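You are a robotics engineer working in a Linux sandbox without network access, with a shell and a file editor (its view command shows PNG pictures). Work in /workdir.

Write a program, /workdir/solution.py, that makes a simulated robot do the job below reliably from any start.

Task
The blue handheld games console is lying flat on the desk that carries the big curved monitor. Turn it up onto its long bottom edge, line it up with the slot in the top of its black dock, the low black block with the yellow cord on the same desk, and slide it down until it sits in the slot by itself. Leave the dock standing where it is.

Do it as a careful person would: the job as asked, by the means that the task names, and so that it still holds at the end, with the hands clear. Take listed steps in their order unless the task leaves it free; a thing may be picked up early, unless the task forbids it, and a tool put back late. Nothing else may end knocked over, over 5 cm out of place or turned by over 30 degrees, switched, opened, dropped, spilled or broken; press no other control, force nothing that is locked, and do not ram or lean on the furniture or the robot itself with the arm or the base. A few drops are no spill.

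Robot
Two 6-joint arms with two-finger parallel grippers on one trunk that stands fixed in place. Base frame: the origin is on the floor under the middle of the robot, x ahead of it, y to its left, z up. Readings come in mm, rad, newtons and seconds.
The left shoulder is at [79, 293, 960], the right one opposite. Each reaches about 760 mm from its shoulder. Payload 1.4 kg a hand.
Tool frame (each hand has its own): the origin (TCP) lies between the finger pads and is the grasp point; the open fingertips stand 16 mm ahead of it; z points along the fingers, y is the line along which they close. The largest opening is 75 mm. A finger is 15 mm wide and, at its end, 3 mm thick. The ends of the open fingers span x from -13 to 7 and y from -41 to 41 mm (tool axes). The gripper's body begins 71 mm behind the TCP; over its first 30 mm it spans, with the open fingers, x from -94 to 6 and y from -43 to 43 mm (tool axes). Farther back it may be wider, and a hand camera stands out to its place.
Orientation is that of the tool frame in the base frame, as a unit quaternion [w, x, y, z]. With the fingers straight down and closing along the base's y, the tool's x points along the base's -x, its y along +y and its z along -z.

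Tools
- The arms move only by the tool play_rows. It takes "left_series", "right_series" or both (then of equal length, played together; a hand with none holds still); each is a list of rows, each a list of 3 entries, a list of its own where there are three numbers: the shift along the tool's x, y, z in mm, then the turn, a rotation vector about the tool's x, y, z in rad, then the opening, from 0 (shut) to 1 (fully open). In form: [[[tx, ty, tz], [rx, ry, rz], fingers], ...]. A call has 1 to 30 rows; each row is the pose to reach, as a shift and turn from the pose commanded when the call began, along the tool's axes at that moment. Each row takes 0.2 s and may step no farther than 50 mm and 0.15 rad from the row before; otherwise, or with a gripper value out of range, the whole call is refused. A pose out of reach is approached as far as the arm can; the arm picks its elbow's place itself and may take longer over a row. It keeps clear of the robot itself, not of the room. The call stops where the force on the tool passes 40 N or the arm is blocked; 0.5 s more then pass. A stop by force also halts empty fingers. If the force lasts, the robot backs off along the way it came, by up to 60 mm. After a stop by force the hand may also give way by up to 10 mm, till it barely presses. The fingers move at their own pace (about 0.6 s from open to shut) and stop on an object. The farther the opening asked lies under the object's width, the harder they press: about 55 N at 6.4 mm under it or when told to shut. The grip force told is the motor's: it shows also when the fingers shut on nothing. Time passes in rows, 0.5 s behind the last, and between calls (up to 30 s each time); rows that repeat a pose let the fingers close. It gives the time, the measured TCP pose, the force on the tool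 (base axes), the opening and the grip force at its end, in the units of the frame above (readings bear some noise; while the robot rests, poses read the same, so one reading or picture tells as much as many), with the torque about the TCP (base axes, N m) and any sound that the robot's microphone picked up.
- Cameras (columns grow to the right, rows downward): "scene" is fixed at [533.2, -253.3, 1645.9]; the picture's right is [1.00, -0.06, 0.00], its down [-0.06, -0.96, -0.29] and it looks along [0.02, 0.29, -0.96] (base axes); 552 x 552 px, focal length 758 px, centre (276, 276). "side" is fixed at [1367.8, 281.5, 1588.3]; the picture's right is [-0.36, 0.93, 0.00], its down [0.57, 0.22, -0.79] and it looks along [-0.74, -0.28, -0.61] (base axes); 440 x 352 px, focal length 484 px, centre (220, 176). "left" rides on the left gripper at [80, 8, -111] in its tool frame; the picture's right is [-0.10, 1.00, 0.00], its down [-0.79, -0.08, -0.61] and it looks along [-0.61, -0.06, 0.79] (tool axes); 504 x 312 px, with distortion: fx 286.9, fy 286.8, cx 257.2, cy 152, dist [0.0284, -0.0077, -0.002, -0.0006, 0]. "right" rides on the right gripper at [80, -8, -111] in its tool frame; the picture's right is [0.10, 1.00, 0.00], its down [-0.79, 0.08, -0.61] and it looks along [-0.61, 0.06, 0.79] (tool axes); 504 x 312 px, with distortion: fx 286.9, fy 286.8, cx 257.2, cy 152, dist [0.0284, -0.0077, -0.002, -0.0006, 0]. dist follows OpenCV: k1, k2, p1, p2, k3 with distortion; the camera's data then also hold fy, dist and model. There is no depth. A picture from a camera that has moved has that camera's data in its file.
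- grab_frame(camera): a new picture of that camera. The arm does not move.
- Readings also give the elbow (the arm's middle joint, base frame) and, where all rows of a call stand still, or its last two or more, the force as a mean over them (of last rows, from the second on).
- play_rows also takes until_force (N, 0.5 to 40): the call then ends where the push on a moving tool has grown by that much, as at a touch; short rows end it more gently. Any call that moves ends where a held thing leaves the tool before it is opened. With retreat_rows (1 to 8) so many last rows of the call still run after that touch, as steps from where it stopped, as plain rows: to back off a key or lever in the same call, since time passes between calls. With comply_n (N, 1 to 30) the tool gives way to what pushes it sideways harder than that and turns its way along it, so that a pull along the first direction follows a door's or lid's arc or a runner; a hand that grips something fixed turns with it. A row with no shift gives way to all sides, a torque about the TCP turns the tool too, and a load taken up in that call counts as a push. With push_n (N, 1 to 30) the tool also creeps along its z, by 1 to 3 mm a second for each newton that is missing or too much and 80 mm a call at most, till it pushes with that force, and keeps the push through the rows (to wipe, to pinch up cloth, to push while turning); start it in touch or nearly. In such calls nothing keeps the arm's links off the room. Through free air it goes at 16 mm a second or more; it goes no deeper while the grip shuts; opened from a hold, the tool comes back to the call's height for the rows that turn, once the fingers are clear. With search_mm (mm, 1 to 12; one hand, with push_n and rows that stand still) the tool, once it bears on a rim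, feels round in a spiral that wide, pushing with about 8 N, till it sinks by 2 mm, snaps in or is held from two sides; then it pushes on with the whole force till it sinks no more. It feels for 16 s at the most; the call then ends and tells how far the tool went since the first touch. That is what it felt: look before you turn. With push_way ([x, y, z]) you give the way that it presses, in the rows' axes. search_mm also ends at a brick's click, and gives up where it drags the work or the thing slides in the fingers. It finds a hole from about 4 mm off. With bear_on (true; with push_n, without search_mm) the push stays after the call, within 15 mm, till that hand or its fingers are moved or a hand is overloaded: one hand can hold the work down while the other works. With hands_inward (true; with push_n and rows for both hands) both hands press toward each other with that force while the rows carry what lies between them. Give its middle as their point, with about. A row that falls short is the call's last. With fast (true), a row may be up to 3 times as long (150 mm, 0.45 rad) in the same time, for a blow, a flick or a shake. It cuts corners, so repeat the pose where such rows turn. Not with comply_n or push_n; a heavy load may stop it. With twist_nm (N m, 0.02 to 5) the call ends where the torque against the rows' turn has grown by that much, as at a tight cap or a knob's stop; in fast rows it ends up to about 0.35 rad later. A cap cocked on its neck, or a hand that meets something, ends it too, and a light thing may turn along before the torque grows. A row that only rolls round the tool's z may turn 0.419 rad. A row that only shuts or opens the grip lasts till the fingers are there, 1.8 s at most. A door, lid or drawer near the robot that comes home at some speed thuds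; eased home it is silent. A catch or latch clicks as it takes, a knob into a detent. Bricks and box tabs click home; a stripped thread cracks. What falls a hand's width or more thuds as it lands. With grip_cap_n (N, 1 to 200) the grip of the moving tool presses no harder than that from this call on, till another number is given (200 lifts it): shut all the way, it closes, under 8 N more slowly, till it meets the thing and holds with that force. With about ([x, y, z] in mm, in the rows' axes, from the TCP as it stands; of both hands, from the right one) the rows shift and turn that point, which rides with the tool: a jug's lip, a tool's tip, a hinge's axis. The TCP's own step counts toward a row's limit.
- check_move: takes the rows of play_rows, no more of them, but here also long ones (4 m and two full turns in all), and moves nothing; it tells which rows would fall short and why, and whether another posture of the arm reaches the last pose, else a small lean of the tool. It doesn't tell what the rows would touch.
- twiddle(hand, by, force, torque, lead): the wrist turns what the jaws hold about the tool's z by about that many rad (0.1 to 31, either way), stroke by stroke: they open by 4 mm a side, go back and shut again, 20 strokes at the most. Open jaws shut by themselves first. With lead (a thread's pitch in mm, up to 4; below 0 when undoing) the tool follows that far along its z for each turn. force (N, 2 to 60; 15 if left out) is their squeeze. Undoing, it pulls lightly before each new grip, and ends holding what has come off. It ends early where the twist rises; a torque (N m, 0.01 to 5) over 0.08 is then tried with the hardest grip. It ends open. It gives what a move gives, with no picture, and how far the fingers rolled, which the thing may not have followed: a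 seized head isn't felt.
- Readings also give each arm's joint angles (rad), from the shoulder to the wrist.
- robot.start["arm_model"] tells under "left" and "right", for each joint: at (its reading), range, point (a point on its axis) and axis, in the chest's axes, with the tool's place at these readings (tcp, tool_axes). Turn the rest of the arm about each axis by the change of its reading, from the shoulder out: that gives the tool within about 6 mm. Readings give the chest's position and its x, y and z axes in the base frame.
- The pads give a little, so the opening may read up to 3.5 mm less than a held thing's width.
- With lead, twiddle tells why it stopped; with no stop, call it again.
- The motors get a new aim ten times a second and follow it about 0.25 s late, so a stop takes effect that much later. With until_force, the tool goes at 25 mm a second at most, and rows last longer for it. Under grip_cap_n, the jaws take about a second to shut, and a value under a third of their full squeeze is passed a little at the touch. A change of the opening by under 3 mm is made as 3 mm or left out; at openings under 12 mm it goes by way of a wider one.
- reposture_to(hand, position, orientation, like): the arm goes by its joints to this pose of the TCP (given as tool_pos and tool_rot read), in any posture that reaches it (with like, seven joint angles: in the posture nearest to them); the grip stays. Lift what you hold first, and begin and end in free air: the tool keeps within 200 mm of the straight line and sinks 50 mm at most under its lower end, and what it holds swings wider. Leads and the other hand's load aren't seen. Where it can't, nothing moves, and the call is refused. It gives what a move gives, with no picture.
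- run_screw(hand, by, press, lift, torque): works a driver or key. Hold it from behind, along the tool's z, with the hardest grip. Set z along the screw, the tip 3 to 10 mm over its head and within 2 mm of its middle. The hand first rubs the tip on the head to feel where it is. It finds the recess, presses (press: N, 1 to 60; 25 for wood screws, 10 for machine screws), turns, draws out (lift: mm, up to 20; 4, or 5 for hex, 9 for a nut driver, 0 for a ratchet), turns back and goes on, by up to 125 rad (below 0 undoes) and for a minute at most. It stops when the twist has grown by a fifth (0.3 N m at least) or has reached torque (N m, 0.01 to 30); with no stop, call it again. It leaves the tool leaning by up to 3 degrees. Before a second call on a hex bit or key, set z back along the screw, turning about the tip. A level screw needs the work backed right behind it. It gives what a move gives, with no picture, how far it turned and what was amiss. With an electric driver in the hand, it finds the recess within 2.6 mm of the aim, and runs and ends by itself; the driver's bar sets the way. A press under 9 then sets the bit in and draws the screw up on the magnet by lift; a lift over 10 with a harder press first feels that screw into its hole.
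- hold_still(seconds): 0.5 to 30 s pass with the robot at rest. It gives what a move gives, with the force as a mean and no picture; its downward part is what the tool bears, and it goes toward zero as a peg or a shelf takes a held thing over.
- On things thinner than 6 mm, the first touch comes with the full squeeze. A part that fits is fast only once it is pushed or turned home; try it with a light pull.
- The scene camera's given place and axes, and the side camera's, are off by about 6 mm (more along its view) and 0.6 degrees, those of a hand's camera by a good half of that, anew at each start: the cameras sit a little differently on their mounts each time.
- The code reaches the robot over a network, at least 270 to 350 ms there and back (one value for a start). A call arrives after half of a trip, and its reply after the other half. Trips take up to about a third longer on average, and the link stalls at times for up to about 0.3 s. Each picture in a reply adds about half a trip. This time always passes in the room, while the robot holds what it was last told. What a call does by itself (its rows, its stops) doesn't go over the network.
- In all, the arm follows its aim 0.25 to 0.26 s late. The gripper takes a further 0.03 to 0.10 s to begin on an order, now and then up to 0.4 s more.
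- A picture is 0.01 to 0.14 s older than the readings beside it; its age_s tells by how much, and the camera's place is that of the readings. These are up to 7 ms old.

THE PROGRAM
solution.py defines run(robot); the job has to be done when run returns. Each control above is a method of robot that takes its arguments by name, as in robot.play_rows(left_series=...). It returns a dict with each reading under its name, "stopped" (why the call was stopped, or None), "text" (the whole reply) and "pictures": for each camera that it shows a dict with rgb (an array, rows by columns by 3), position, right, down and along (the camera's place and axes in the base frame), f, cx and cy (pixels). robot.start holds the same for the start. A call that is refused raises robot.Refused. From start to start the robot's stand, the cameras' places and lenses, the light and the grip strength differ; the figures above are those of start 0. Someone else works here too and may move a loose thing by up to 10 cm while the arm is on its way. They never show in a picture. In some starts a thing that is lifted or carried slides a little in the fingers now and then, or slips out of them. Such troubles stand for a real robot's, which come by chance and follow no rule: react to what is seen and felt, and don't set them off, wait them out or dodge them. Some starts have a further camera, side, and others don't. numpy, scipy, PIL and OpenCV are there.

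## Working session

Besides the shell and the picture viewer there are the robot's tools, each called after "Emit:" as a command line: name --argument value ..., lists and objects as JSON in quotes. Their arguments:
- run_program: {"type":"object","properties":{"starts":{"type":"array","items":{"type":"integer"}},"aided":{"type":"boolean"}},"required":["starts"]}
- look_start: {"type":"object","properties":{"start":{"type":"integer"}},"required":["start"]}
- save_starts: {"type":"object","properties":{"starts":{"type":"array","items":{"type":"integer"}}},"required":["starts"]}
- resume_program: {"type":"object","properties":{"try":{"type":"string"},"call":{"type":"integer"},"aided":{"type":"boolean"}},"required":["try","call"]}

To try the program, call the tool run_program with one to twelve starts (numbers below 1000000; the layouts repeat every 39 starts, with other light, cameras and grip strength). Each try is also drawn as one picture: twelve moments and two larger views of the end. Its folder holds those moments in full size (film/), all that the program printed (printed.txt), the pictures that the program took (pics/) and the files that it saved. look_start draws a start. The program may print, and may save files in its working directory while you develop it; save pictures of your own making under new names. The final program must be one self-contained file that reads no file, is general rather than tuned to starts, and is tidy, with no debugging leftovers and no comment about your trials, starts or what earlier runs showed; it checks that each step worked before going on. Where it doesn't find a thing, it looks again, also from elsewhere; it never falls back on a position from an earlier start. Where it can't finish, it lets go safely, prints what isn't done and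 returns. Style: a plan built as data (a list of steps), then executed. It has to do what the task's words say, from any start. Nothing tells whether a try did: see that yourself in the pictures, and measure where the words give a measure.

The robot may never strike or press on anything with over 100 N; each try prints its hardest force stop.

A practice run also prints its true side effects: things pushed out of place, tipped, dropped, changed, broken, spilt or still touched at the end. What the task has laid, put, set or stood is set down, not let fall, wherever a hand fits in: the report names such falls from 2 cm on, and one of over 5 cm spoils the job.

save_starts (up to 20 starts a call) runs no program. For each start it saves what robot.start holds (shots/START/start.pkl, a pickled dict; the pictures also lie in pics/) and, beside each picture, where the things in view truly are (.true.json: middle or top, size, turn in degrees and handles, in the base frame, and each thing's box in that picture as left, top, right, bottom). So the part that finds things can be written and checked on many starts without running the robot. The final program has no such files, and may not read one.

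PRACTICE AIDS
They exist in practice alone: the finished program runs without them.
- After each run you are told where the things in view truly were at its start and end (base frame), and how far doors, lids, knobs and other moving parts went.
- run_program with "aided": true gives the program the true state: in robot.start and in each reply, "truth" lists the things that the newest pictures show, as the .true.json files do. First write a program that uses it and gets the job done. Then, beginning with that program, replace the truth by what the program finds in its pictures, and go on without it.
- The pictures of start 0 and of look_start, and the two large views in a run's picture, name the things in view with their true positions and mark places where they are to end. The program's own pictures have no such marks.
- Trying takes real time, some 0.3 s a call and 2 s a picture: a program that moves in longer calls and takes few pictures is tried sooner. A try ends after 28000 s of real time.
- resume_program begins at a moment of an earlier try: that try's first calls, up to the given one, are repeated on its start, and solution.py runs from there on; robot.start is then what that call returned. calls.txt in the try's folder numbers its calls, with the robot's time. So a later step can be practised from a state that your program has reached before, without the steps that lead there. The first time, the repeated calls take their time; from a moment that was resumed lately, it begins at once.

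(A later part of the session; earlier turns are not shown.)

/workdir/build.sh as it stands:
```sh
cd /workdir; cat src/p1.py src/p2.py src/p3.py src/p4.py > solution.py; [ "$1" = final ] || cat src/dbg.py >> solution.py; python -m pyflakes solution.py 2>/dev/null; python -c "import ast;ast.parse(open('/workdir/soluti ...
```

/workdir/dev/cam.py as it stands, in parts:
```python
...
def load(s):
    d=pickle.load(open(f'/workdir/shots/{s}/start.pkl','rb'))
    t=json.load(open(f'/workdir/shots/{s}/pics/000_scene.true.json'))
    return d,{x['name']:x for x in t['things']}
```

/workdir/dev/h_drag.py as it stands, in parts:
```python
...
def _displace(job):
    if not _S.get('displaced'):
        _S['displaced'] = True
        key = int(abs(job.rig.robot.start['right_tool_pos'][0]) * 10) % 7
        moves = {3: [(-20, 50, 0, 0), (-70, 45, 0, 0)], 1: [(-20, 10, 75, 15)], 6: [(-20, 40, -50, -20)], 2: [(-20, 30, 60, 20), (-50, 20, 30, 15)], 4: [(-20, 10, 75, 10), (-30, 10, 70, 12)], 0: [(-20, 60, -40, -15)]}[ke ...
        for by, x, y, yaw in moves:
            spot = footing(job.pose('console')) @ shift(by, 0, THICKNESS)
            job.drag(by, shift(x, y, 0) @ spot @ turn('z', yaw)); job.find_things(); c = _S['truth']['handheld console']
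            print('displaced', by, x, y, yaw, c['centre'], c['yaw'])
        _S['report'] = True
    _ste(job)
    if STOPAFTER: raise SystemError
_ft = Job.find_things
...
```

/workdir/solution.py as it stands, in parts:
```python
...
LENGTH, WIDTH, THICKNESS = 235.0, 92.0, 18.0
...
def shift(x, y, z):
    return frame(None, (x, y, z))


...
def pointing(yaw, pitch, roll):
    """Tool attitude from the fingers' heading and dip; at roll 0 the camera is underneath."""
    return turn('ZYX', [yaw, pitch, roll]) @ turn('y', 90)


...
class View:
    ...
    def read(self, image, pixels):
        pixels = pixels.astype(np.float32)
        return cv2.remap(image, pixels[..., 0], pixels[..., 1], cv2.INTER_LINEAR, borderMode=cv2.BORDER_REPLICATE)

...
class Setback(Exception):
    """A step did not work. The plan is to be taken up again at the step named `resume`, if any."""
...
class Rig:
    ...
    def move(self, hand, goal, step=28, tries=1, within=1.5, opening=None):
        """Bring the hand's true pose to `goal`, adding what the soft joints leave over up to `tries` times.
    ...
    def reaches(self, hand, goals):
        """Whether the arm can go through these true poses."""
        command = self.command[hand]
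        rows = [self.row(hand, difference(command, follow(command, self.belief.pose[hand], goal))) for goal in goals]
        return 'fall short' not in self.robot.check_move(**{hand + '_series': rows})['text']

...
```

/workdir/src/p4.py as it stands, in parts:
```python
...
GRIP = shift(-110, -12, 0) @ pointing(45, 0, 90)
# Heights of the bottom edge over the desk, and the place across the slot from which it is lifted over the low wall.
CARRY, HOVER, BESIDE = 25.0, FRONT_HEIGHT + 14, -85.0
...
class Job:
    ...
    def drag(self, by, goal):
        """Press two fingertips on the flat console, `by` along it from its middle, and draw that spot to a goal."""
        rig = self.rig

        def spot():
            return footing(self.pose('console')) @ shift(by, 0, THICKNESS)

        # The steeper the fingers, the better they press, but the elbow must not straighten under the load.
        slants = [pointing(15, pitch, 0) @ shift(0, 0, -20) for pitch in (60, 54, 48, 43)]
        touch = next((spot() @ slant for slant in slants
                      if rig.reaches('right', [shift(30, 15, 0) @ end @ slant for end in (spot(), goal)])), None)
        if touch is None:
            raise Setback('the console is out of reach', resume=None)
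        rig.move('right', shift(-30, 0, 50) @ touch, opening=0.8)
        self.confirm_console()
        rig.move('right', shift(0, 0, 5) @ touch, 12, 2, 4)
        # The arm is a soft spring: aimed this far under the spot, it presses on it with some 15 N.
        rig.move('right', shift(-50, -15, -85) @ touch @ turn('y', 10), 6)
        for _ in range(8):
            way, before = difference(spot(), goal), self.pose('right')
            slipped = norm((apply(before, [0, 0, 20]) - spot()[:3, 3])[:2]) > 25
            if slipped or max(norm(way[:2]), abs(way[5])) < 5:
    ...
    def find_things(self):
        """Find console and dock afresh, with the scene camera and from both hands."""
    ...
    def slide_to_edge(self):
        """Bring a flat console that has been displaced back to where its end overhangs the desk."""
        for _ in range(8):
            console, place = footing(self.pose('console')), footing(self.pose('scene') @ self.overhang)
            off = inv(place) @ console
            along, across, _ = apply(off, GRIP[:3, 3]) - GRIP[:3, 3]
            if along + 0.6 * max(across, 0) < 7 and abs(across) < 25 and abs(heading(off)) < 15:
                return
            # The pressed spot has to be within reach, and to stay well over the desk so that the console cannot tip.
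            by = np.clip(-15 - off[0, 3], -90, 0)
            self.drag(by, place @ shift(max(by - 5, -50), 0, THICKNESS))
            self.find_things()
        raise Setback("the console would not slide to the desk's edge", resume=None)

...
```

```bash
cd /workdir; cut -c1-250 runs/023_start1/log.txt | sed -n 10,32p; echo; cut -c1-250 runs/023_start9/log.txt | sed -n 10,26p; echo; cut -c1-250 runs/023_start3/log.txt | sed -n 10,30p
```

```text
   right at [ 405. -292.  862.] cmd [ -35.   -95.9 -144.5] moved [ -31.2  -97.4 -139.6] off [ 0.3 -1.   6.3] [-0.5 -1.  -0.2] F [-0.1, 1.2, 3.6] gap 75.1 q4 0.34 t 19.8   
== slide it to the desk's edge
   right at [574. -65. 800.] cmd [257.5 118.3 -63.2] moved [256.2 121.3 -62.2] off [-1.   2.   7.3] [ 0.1 -0.7  0.7] F [-8.3, -4.5, 1.6] gap 59.9 q4 -0.12 t 24.2   
  #0 scene cons:0.91/23 EST [-109.3 -228.5    9.2] ypr [-27.3  -0.   -0. ] grip [43.3 12.1 73.7] [ 53.5  10.6 -72. ] TRUE [-107.2 -227.3    9. ] yaw -28 tilt 90 foot 0 dock [628.0, 185.0] 28.0
  #1 scene cons:0.90/22 EST [-109.  -227.7    9.2] ypr [-28.  -0.  -0.] grip [43.4 10.3 73.7] [ 53.   11.2 -72.3] TRUE [-107.2 -227.3    9. ] yaw -28 tilt 90 foot 0 dock [628.0, 185.0] 28.0
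  #2 right cons:0.79/63 EST [-109.  -227.6    9.2] ypr [-28.  -0.  -0.] grip [43.4 11.6 71.4] [ 52.8  11.8 -71.7] TRUE [-107.2 -227.3    9. ] yaw -28 tilt 90 foot 0 dock [628.0, 185.0] 28.0
   right at [608. -65. 760.] cmd [ 27.6 -18.1 -43.8] moved [ 29.3 -15.8 -39.9] off [ 0.7  4.3 11.2] [ 0.4 -1.   0.3] F [-4.9, -1.7, 2.6] gap 59.9 q4 -0.15 t 27.1   
   right at [611. -67. 758.] cmd [-1.7 -2.3 -3.9] moved [ 1.7 -3.5 -1.3] off [ 4.1  3.1 13.7] [ 0.2 -1.6  0.2] F [-5.1, -2.0, 1.6] gap 59.9 q4 -0.16 t 28.3   
   right at [630. -58. 752.] cmd [-54.6  11.4 -92.6] moved [21.5 -1.6 -6.3] off [ 80.2  -9.8 100. ] [ -3.3 -19.5  -0.1] F [-2.2, -1.1, 12.9] gap 59.9 q4 -0.36 t 32.9   
   right at [628. -59. 760.] cmd [ 80.2  -9.8 110. ] moved [-2.1  0.8  7.4] off [-2.1  0.8 -2.6] [ 0.  -0.   0.2] F [0.9, 1.0, -2.3] gap 59.9 q4 -0.35 t 39.7   
   right at [593. -58. 822.] cmd [-35.3  18.8  60. ] moved [-30.1  17.4  62.2] off [ 3.2 -0.7 -0.4] [ 0.1 -0.8  0.3] F [5.0, 2.6, -3.0] gap 59.9 q4 -0.33 t 41.1   
   left at [393. 199. 992.] cmd [ 5.5 -5.8 -8.8] moved [  0.8  -4.4 -10.3] off [-3.3  3.8  0.5] [ 0.2 -0.  -0.9] F [-3.7, -0.4, -0.2] gap 75.1 q4 1.05 t 42.9   
   right at [ 387. -183.  995.] cmd [-237.6  -16.5  177.6] moved [-241.3  -14.   173.4] off [-0.6  1.9 -4.7] [ 0.1 -0.1  0. ] F [-0.5, 1.3, -5.2] gap 75.1 q4 1.02 t 45.9   
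 find4 console [640.  -70.4 729. ] -0 up 1.0 [0.56, 0.84, 0.92]  TRUE [-107.2 -227.3    9. ] yaw -28 tilt 90 foot 0 dock [628.0, 185.0] 28.0 cpu 2.3
 find5 dock [627.8 180.2 720. ] 28 up 1.0 [0.81, 0.88, 0.97] EST [-109.  -228.     9.2] ypr [-28.  -0.  -0.] grip [-144.8 -107.4  269.4] [ 68.9  34.7 -61.9] TRUE [-107.2 -227.3    9. ] yaw -28 tilt 90 foot 0 dock [628.0, 185.0] 28.0 cpu 2.1
   right at [ 404. -290.  866.] cmd [ -37.4 -101.6 -138.4] moved [ -34.6 -102.6 -128.5] off [2.3 0.9 5.2] [ 0.1 -1.  -0.1] F [-0.7, 0.7, 1.3] gap 75.1 q4 0.35 t 53.4   
displaced -20 10 75 15 [640.0, -66.0, 729.0] 0.0
== find its bottom edge
   left at [538.  32. 851.] cmd [  47.4 -215.1 -145.6] moved [  49.2 -215.9 -141.2] off [-1.   2.9  5.3] [-0.3 -0.1  0.4] F [-8.5, 4.3, -0.1] gap 0.0 q4 0.46 t 56.2   
  #3 left  cons:0.75/80 EST [-109.  -228.3    9.2] ypr [-27.9  -0.   -0. ] grip [-127.6 -214.9  140.4] [ 55.6  34.3 -73. ] TRUE [-107.2 -227.3    9. ] yaw -28 tilt 90 foot 0 dock [628.0, 185.0] 28.0
 contacts 7.1
== watch the dock
   left at [490. 278. 927.] cmd [ 76.1 240.7  89. ] moved [ 73.2 239.7  76.3] off [-3.9  2.  -7.4] [0.3 0.5 0. ] F [-3.6, -1.4, -3.6] gap 0.0 q4 0.87 t 59.5   

   right at [ 405. -299.  866.] cmd [ -40.6 -103.3 -140. ] moved [ -36.2 -103.6 -137.1] off [2.4 0.4 5.8] [ 0.  -0.7 -0.4] F [3.8, -0.2, 1.0] gap 75.0 q4 0.33 t 18.8   
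== slide it to the desk's edge
   right at [578. -70. 808.] cmd [262.  120.7 -61.3] moved [260.2 120.8 -57.6] off [0.6 0.4 9.5] [ 0.3 -0.6  0.4] F [-3.8, -3.1, 2.6] gap 60.0 q4 -0.12 t 23.2   
  #0 scene cons:0.86/15 EST [-109.7 -227.     9.1] ypr [-27.9   0.   -0. ] grip [45.   7.4 76.3] [ 53.1  10.9 -72.5] TRUE [-107.2 -227.3    9. ] yaw -28 tilt 90 foot 0 dock [628.0, 185.0] 28.0
  #1 scene cons:0.84/15 EST [-109.1 -227.3    9.1] ypr [-27.9   0.   -0. ] grip [44.3  7.4 76.2] [ 53.1  10.9 -72.5] TRUE [-107.2 -227.3    9. ] yaw -28 tilt 90 foot 0 dock [628.0, 185.0] 28.0
  #2 right cons:0.57/50 EST [-109.3 -227.3    9.1] ypr [-27.8   0.   -0. ] grip [50.7  3.  71.7] [ 52.9  11.5 -73. ] TRUE [-107.2 -227.3    9. ] yaw -28 tilt 90 foot 0 dock [628.0, 185.0] 28.0
   right at [602. -63. 763.] cmd [ 25.4  -8.  -44.1] moved [ 24.7  -5.3 -45.2] off [-0.   3.1  8.4] [ 0.5 -0.1  0.4] F [-7.7, -4.4, 3.4] gap 60.0 q4 -0.14 t 26.2   
   right at [622. -55. 757.] cmd [-50.5   7.6 -88.9] moved [21.1 -1.9 -6.3] off [71.6 -6.4 90.9] [ -2.4 -17.1  -0.1] F [0.0, -0.4, 11.8] gap 60.0 q4 -0.36 t 30.7   
   right at [644. -74. 756.] cmd [ 14.1 -26.2   0. ] moved [ 11.4 -27.   -0.8] off [68.9 -7.2 90.1] [ -3.2 -16.7   0.4] F [-3.6, -1.6, 11.8] gap 60.0 q4 -0.28 t 32.8   
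  #3 left  cons:0.58/26 EST [-106.5 -234.8    4.6] ypr [-28.5   0.3   0.2] grip [111.1   5.   24. ] [ 52.7   0.  -73.4] TRUE [-107.2 -227.3    9. ] yaw -28 tilt 90 foot 0 dock [628.0, 185.0] 28.0
  #4 right cons:0.46/42 EST [-105.5 -232.3    4.7] ypr [-28.2   0.2   0.4] grip [112.2   1.2  24.1] [ 53.6   0.2 -73.5] TRUE [-107.2 -227.3    9. ] yaw -28 tilt 90 foot 0 dock [628.0, 185.0] 28.0
   right at [643. -75. 763.] cmd [ 68.9  -7.2 100.1] moved [-1.9 -0.6  6.9] off [-1.9 -0.6 -3.1] [-0.1  0.3 -0.4] F [-0.8, -0.2, -2.0] gap 60.0 q4 -0.26 t 40.6   
   right at [607. -72. 825.] cmd [-35.3  18.8  60. ] moved [-30.8  19.3  62.4] off [ 2.6 -0.  -0.7] [ 0.3 -0.3  0.3] F [6.5, 2.0, -1.8] gap 60.0 q4 -0.23 t 42.1   
   left at [391. 196. 996.] cmd [ 1.3 -4.2 -5.4] moved [-0.3 -3.7 -6.1] off [-2.5  0.2  0.9] [-0.3 -0.8  0. ] F [-3.7, -0.1, -2.5] gap 75.0 q4 1.05 t 43.7   
   right at [ 381. -186. 1006.] cmd [-249.4    5.2  182.8] moved [-251.6    5.5  181.5] off [-0.1  0.2 -2.7] [ 0.4  0.3 -0.1] F [0.6, 1.5, -3.0] gap 75.0 q4 1.04 t 47.0   
 find4 console [644.2 -63.8 729. ] -0 up 1.0 [0.42, 0.78, 0.8]  TRUE [-107.2 -227.3    9. ] yaw -28 tilt 90 foot 0 dock [628.0, 185.0] 28.0 cpu 2.4
 find5 dock [634.5 188.5 720. ] 28 up 1.0 [0.86, 0.86, 0.96] EST [-109.5 -227.9    9.1] ypr [-28.  -0.  -0.] grip [-150.1 -111.   273. ] [ 67.3  34.8 -61.3] TRUE [-107.2 -227.3    9. ] yaw -28 tilt 90 foot 0 dock [628.0, 185.0] 28.0 cpu 1.8

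   right at [ 402. -293.  866.] cmd [ -41.   -96.1 -140.8] moved [ -35.9  -95.9 -138.9] off [ 3.7 -0.5  6.6] [-0.2 -0.7  0.2] F [-0.3, 1.6, 2.9] gap 75.0 q4 0.28 t 18.8   
== slide it to the desk's edge
   right at [ 574. -110.  809.] cmd [239.7  77.4 -59.1] moved [237.1  80.3 -56.7] off [1.1 2.5 9. ] [-0.2 -1.   0.7] F [-8.4, -4.2, 2.6] gap 60.0 q4 -0.09 t 22.7   
  #0 scene cons:0.97/18 EST [-109.2 -227.     9.2] ypr [-27.9  -0.   -0. ] grip [43.4 10.  76.2] [ 56.2  14.5 -70.6] TRUE [-107.2 -227.3    9. ] yaw -28 tilt 90 foot 0 dock [628.0, 135.0] 28.0
  #1 scene cons:0.96/17 EST [-109.1 -226.9    9.2] ypr [-27.8   0.   -0. ] grip [43.2 10.  76.4] [ 56.3  14.4 -70.5] TRUE [-107.2 -227.3    9. ] yaw -28 tilt 90 foot 0 dock [628.0, 135.0] 28.0
  #2 right cons:0.74/62 EST [-109.2 -226.7    9.3] ypr [-27.8  -0.   -0.1] grip [47.2 10.9 72.7] [ 57.2  14.9 -70.3] TRUE [-107.2 -227.3    9. ] yaw -28 tilt 90 foot 0 dock [628.0, 135.0] 28.0
   right at [ 603. -111.  767.] cmd [ 26.2 -16.4 -43.9] moved [ 25.4 -14.6 -42.1] off [ 0.4  4.3 10.8] [-0.3 -0.4  0.3] F [-6.5, -1.2, 3.4] gap 60.0 q4 -0.13 t 25.8   
   right at [ 630. -107.  760.] cmd [-50.5   8.4 -91.8] moved [26.4 -8.6 -6.7] off [ 77.2 -12.6  95.9] [ -4.3 -18.3   0. ] F [-4.3, -0.7, 14.5] gap 60.0 q4 -0.36 t 30.2   
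   right at [ 628. -105.  770.] cmd [ 77.2 -12.6 105.9] moved [-1.5  2.6  9.1] off [-1.5  2.6 -0.9] [-0.1  0.1  0.3] F [1.6, 0.0, -0.3] gap 60.0 q4 -0.34 t 37.2   
   right at [ 592. -104.  830.] cmd [-35.3  18.8  60. ] moved [-31.1  18.2  60.4] off [ 2.7  2.1 -0.5] [-0.2 -0.6  0.7] F [3.1, 1.0, -2.3] gap 60.0 q4 -0.30 t 38.7   
   left at [395. 200. 987.] cmd [  4.8  -6.9 -14.9] moved [  4.7  -5.3 -16.2] off [0.2 4.8 2.1] [-0.3 -0.7  0.3] F [-4.5, 1.7, -3.2] gap 74.6 q4 1.07 t 40.5   
   right at [ 382. -190. 1007.] cmd [-221.5   23.7  177.5] moved [-226.    21.4  177.3] off [-1.8  0.2 -0.7] [0.1 0.2 0.1] F [2.9, 1.5, -0.8] gap 75.0 q4 1.00 t 43.5   
 find4 console [ 652.7 -110.4  729. ] 0 up 1.0 [0.53, 0.76, 0.84]  TRUE [ -97.5 -230.2    9. ] yaw -27 tilt 90 foot 0 dock [628.0, 135.0] 28.0 cpu 2.6
 find5 dock [632.6 137.8 720. ] 28 up 1.0 [0.81, 0.88, 0.94] EST [ -99.2 -230.3    9.2] ypr [-27.4   0.   -0. ] grip [-158.9  -68.   273.8] [ 68.1  34.8 -61.1] TRUE [ -97.5 -230.2    9. ] yaw -27 tilt 90 foot 0 dock [628.0, 135.0] 28.0 cpu 2.0
   right at [ 401. -296.  872.] cmd [ -35.8 -100.6 -142.9] moved [ -32.9 -102.3 -135. ] off [ 1.2 -1.6  7.1] [-0.1 -1.  -0. ] F [0.2, 0.5, 3.4] gap 75.0 q4 0.28 t 51.4   
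displaced -20 30 60 20 [650.0, -114.0, 729.0] 1.0
   right at [ 559. -108.  811.] cmd [227.7  88.4 -62.5] moved [227.3  92.1 -61. ] off [0.8 2.1 8.7] [-0.2 -1.2  0.9] F [-8.3, -3.9, 1.3] gap 60.0 q4 0.27 t 54.7   
  #3 scene cons:0.77/21 EST [ -99.3 -229.8    9.2] ypr [-27.1   0.   -0. ] grip [18.6 12.7 77.9] [ 63.7  23.9 -64.8] TRUE [ -97.5 -230.2    9. ] yaw -27 tilt 90 foot 0 dock [628.0, 135.0] 28.0
  #4 scene cons:0.75/20 EST [ -99.2 -230.2    9.2] ypr [-27.4   0.   -0. ] grip [18.4 12.6 77.6] [ 63.6  24.1 -64.9] TRUE [ -97.5 -230.2    9. ] yaw -27 tilt 90 foot 0 dock [628.0, 135.0] 28.0
  #5 right cons:0.83/75 EST [ -99.2 -230.2    9.2] ypr [-27.4   0.   -0. ] grip [20.8 11.7 77.8] [ 64.6  24.1 -65.1] TRUE [ -97.5 -230.2    9. ] yaw -27 tilt 90 foot 0 dock [628.0, 135.0] 28.0
   right at [ 586. -108.  766.] cmd [ 24.9 -15.8 -46.5] moved [ 23.9 -12.9 -45.2] off [-0.1  4.9 10. ] [-0.3 -0.6  0.9] F [-6.8, -1.4, 1.2] gap 60.0 q4 0.24 t 57.8   
```

```bash
cd /workdir && python - <<'E'
p=open('src/p4.py').read()
old=p[p.index("        # The steeper the fingers"):p.index("        rig.move('right', shift(-30, 0, 50) @ touch")]
p=p.replace(old,"        touch = spot() @ PRESS\n")
p=p.replace("""# Heights of the bottom edge""","""# The right hand with its fingertips on a level spot.
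PRESS = pointing(15, 60, 0) @ shift(0, 0, -20)
# Heights of the bottom edge""")
old=p[p.index("            # The pressed spot has to be within reach"):p.index("            self.find_things()\n        raise Setback(\"the console would not slide")]
new='''            # The pressed spot has to stay well over the desk, so that the console cannot tip,
            # and if possible well within reach, so that the elbow does not straighten under the load.
            for at, spare in ((-15, 25), (-30, 25), (-45, 25), (-45, 0)):
                by = np.clip(at - off[0, 3], -95, 0)
                spot, goal = console @ shift(by, 0, THICKNESS), place @ shift(max(by - 5, -50), 0, THICKNESS)
                if self.rig.reaches('right', [shift(spare, 0, 0) @ end @ PRESS for end in (spot, goal)]):
                    break
            else:
                raise Setback('the console is out of reach', resume=None)
            self.drag(by, goal)
'''
p=p.replace(old,new)
open('src/p4.py','w').write(p)
p=open('dev/h_drag.py').read()
p=p.replace("1: [(-20, 10, 75, 15)]","1: [(-50, 5, 60, 15)]").replace("0: [(-20, 60, -40, -15)]","0: [(-50, 50, -40, -15)]")
open('dev/h_drag.py','w').write(p)
E
sh build.sh; sed s/STOPAFTER/False/ dev/h_drag.py >> solution.py; sed -n '/def drag/,/def carry/p;/def slide_to_edge/,/def find_bottom/p' src/p4.py
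```

```text
    def drag(self, by, goal):
        """Press two fingertips on the flat console, `by` along it from its middle, and draw that spot to a goal."""
        rig = self.rig

        def spot():
            return footing(self.pose('console')) @ shift(by, 0, THICKNESS)

        touch = spot() @ PRESS
        rig.move('right', shift(-30, 0, 50) @ touch, opening=0.8)
        self.confirm_console()
        rig.move('right', shift(0, 0, 5) @ touch, 12, 2, 4)
        # The arm is a soft spring: aimed this far under the spot, it presses on it with some 15 N.
        rig.move('right', shift(-50, -15, -85) @ touch @ turn('y', 10), 6)
        for _ in range(8):
            way, before = difference(spot(), goal), self.pose('right')
            slipped = norm((apply(before, [0, 0, 20]) - spot()[:3, 3])[:2]) > 25
            if slipped or max(norm(way[:2]), abs(way[5])) < 5:
                break
            way /= max(1, norm(way[:2]) / 35, abs(way[5]) / 6)
            rig.move('right', spot() @ motion(way) @ inv(spot()) @ before, 5)
            moved = shift(*(self.pose('right') - before)[:2, 3], 0) @ self.pose('console')
            rig.belief.place('console', moved, on_desk(8, 4), on='left')
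            if not any(rig.look('left', 'console') + rig.look('right', 'console')):
                break
        rig.unload('right', shift(0, 0, 10) @ self.pose('right'))
        rig.move('right', shift(-40, 0, 60) @ self.pose('right'))

    def carry(self, goal, step=12, tries=3):
    def slide_to_edge(self):
        """Bring a flat console that has been displaced back to where its end overhangs the desk."""
        for _ in range(8):
            console, place = footing(self.pose('console')), footing(self.pose('scene') @ self.overhang)
            off = inv(place) @ console
            along, across, _ = apply(off, GRIP[:3, 3]) - GRIP[:3, 3]
            if along + 0.6 * max(across, 0) < 7 and abs(across) < 25 and abs(heading(off)) < 15:
                return
            # The pressed spot has to stay well over the desk, so that the console cannot tip,
            # and if possible well within reach, so that the elbow does not straighten under the load.
            for at, spare in ((-15, 25), (-30, 25), (-45, 25), (-45, 0)):
                by = np.clip(at - off[0, 3], -95, 0)
                spot, goal = console @ shift(by, 0, THICKNESS), place @ shift(max(by - 5, -50), 0, THICKNESS)
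                if self.rig.reaches('right', [shift(spare, 0, 0) @ end @ PRESS for end in (spot, goal)]):
                    break
            else:
                raise Setback('the console is out of reach', resume=None)
            self.drag(by, goal)
            self.find_things()
        raise Setback("the console would not slide to the desk's edge", resume=None)

    def find_bottom_edge(self):
```

Emit:
run_program --starts '[0,1,3,8,9]' --aided true

```text
start 0: the program ran to its end; ended at 283 s after 178 calls; force stops 0; side effects: none; picture: runs/024_start0/film.png
truly, at the start (base frame, mm): handheld console middle [640.0, -166.0, 729.0], turned 0.0 degrees; console dock slot top [628.0, 85.0, 732.0], turned 28.0 degrees; console dock middle [628.0, 85.0, 770.0], turned 28.0 degrees; curved monitor power button middle [719.0, -11.0, 901.0], slid to -0.0 (shut 0.0, open 2.0)
truly, at the end (base frame, mm): handheld console middle [628.0, 85.0, 778.0], turned 27.0 degrees; console dock slot top [628.0, 85.0, 732.0], turned 28.0 degrees; console dock middle [628.0, 85.0, 770.0], turned 28.0 degrees; curved monitor power button middle [719.0, -11.0, 901.0], slid to -0.0 (shut 0.0, open 2.0)
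truly, parts that move: curved monitor power button slides from 0 (shut) to 2 (open) mm: -0 at the start, -0 to -0 on the way, -0 at the end
displaced -20 50 0 0 [688.0, -163.0, 729.0] 0.0
displaced -70 45 0 0 [734.0, -157.0, 729.0] 1.0
now [684.0, -172.0, 729.0] 0.0
now [644.0, -165.0, 729.0] 0.0
Done: the console sits in its dock.

start 1: the program ran to its end; ended at 309 s after 256 calls; force stops 0; side effects: none; picture: runs/024_start1/film.png
truly, at the start (base frame, mm): handheld console middle [640.0, -66.0, 729.0], turned 0.0 degrees; console dock slot top [628.0, 185.0, 732.0], turned 28.0 degrees; console dock middle [628.0, 185.0, 770.0], turned 28.0 degrees
truly, at the end (base frame, mm): handheld console middle [624.0, 184.0, 778.0], turned 28.0 degrees; console dock slot top [628.0, 185.0, 732.0], turned 28.0 degrees; console dock middle [628.0, 185.0, 770.0], turned 28.0 degrees
truly, parts that move: curved monitor power button slides from 0 (shut) to 2 (open) mm: -0 at the start, -0 to -0 on the way, -0 at the end
displaced -50 5 60 15 [658.0, -24.0, 729.0] -4.0
now [639.0, -77.0, 729.0] -2.0
Could not bring it to the dock: the console has slid in the fingers.
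Could not bring it to the dock: the console has slid in the fingers.
Could not bring it to the dock: the console has slid in the fingers.
Done: the console sits in its dock.

start 3: the program ran to its end; ended at 321 s after 221 calls; force stops 0; side effects: none; picture: runs/024_start3/film.png
truly, at the start (base frame, mm): handheld console middle [640.0, -116.0, 729.0], turned 0.0 degrees; console dock slot top [628.0, 135.0, 732.0], turned 28.0 degrees; console dock middle [628.0, 135.0, 770.0], turned 28.0 degrees; curved monitor power button middle [719.0, 39.0, 901.0], slid to -0.0 (shut 0.0, open 2.0)
truly, at the end (base frame, mm): handheld console middle [625.0, 133.0, 778.0], turned 28.0 degrees; console dock slot top [628.0, 135.0, 732.0], turned 28.0 degrees; console dock middle [628.0, 135.0, 770.0], turned 28.0 degrees; curved monitor power button middle [719.0, 40.0, 901.0], slid to -0.0 (shut 0.0, open 2.0)
truly, parts that move: curved monitor power button slides from 0 (shut) to 2 (open) mm: -0 at the start, -0 to -0 on the way, -0 at the end
displaced -20 30 60 20 [652.0, -71.0, 729.0] -5.0
displaced -50 20 30 15 [663.0, -63.0, 729.0] -13.0
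now [649.0, -127.0, 729.0] 2.0
now [621.0, -118.0, 729.0] 1.0
Done: the console sits in its dock.

start 8: the program ran to its end; ended at 401 s after 282 calls; force stops 0; side effects: none; picture: runs/024_start8/film.png
truly, at the start (base frame, mm): handheld console middle [640.0, -166.0, 729.0], turned 0.0 degrees; console dock slot top [628.0, 85.0, 732.0], turned 28.0 degrees; console dock middle [628.0, 85.0, 770.0], turned 28.0 degrees
truly, at the end (base frame, mm): handheld console middle [625.0, 87.0, 778.0], turned 29.0 degrees; console dock slot top [628.0, 85.0, 732.0], turned 28.0 degrees; console dock middle [628.0, 85.0, 770.0], turned 28.0 degrees; curved monitor power button middle [720.0, -10.0, 901.0], slid to -0.0 (shut 0.0, open 2.0); coiled earphone lead middle [900.0, -120.0, 724.0], turned 117.0 degrees
truly, parts that move: curved monitor power button slides from 0 (shut) to 2 (open) mm: -0 at the start, -0 to -0 on the way, -0 at the end
displaced -20 10 75 10 [643.0, -100.0, 729.0] -18.0
displaced -30 10 70 12 [644.0, -78.0, 729.0] -33.0
now [678.0, -135.0, 729.0] -26.0
now [693.0, -179.0, 729.0] -18.0
now [668.0, -168.0, 729.0] -3.0
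now [631.0, -167.0, 729.0] 1.0
Done: the console sits in its dock.

start 9: the program ran to its end; ended at 226 s after 174 calls; force stops 0; side effects: none; picture: runs/024_start9/film.png
truly, at the start (base frame, mm): handheld console middle [640.0, -66.0, 729.0], turned 0.0 degrees; console dock slot top [628.0, 185.0, 732.0], turned 28.0 degrees; console dock middle [628.0, 185.0, 770.0], turned 28.0 degrees; curved monitor power button middle [719.0, 89.0, 901.0], slid to -0.0 (shut 0.0, open 2.0)
truly, at the end (base frame, mm): handheld console middle [624.0, 184.0, 778.0], turned 28.0 degrees; console dock slot top [628.0, 185.0, 732.0], turned 28.0 degrees; console dock middle [628.0, 185.0, 770.0], turned 28.0 degrees; curved monitor power button middle [719.0, 89.0, 901.0], slid to -0.0 (shut 0.0, open 2.0)
truly, parts that move: curved monitor power button slides from 0 (shut) to 2 (open) mm: -0 at the start, -0 to -0 on the way, -0 at the end
displaced -50 50 -40 -15 [676.0, -109.0, 729.0] 9.0
now [631.0, -65.0, 729.0] 1.0
Done: the console sits in its dock.
```

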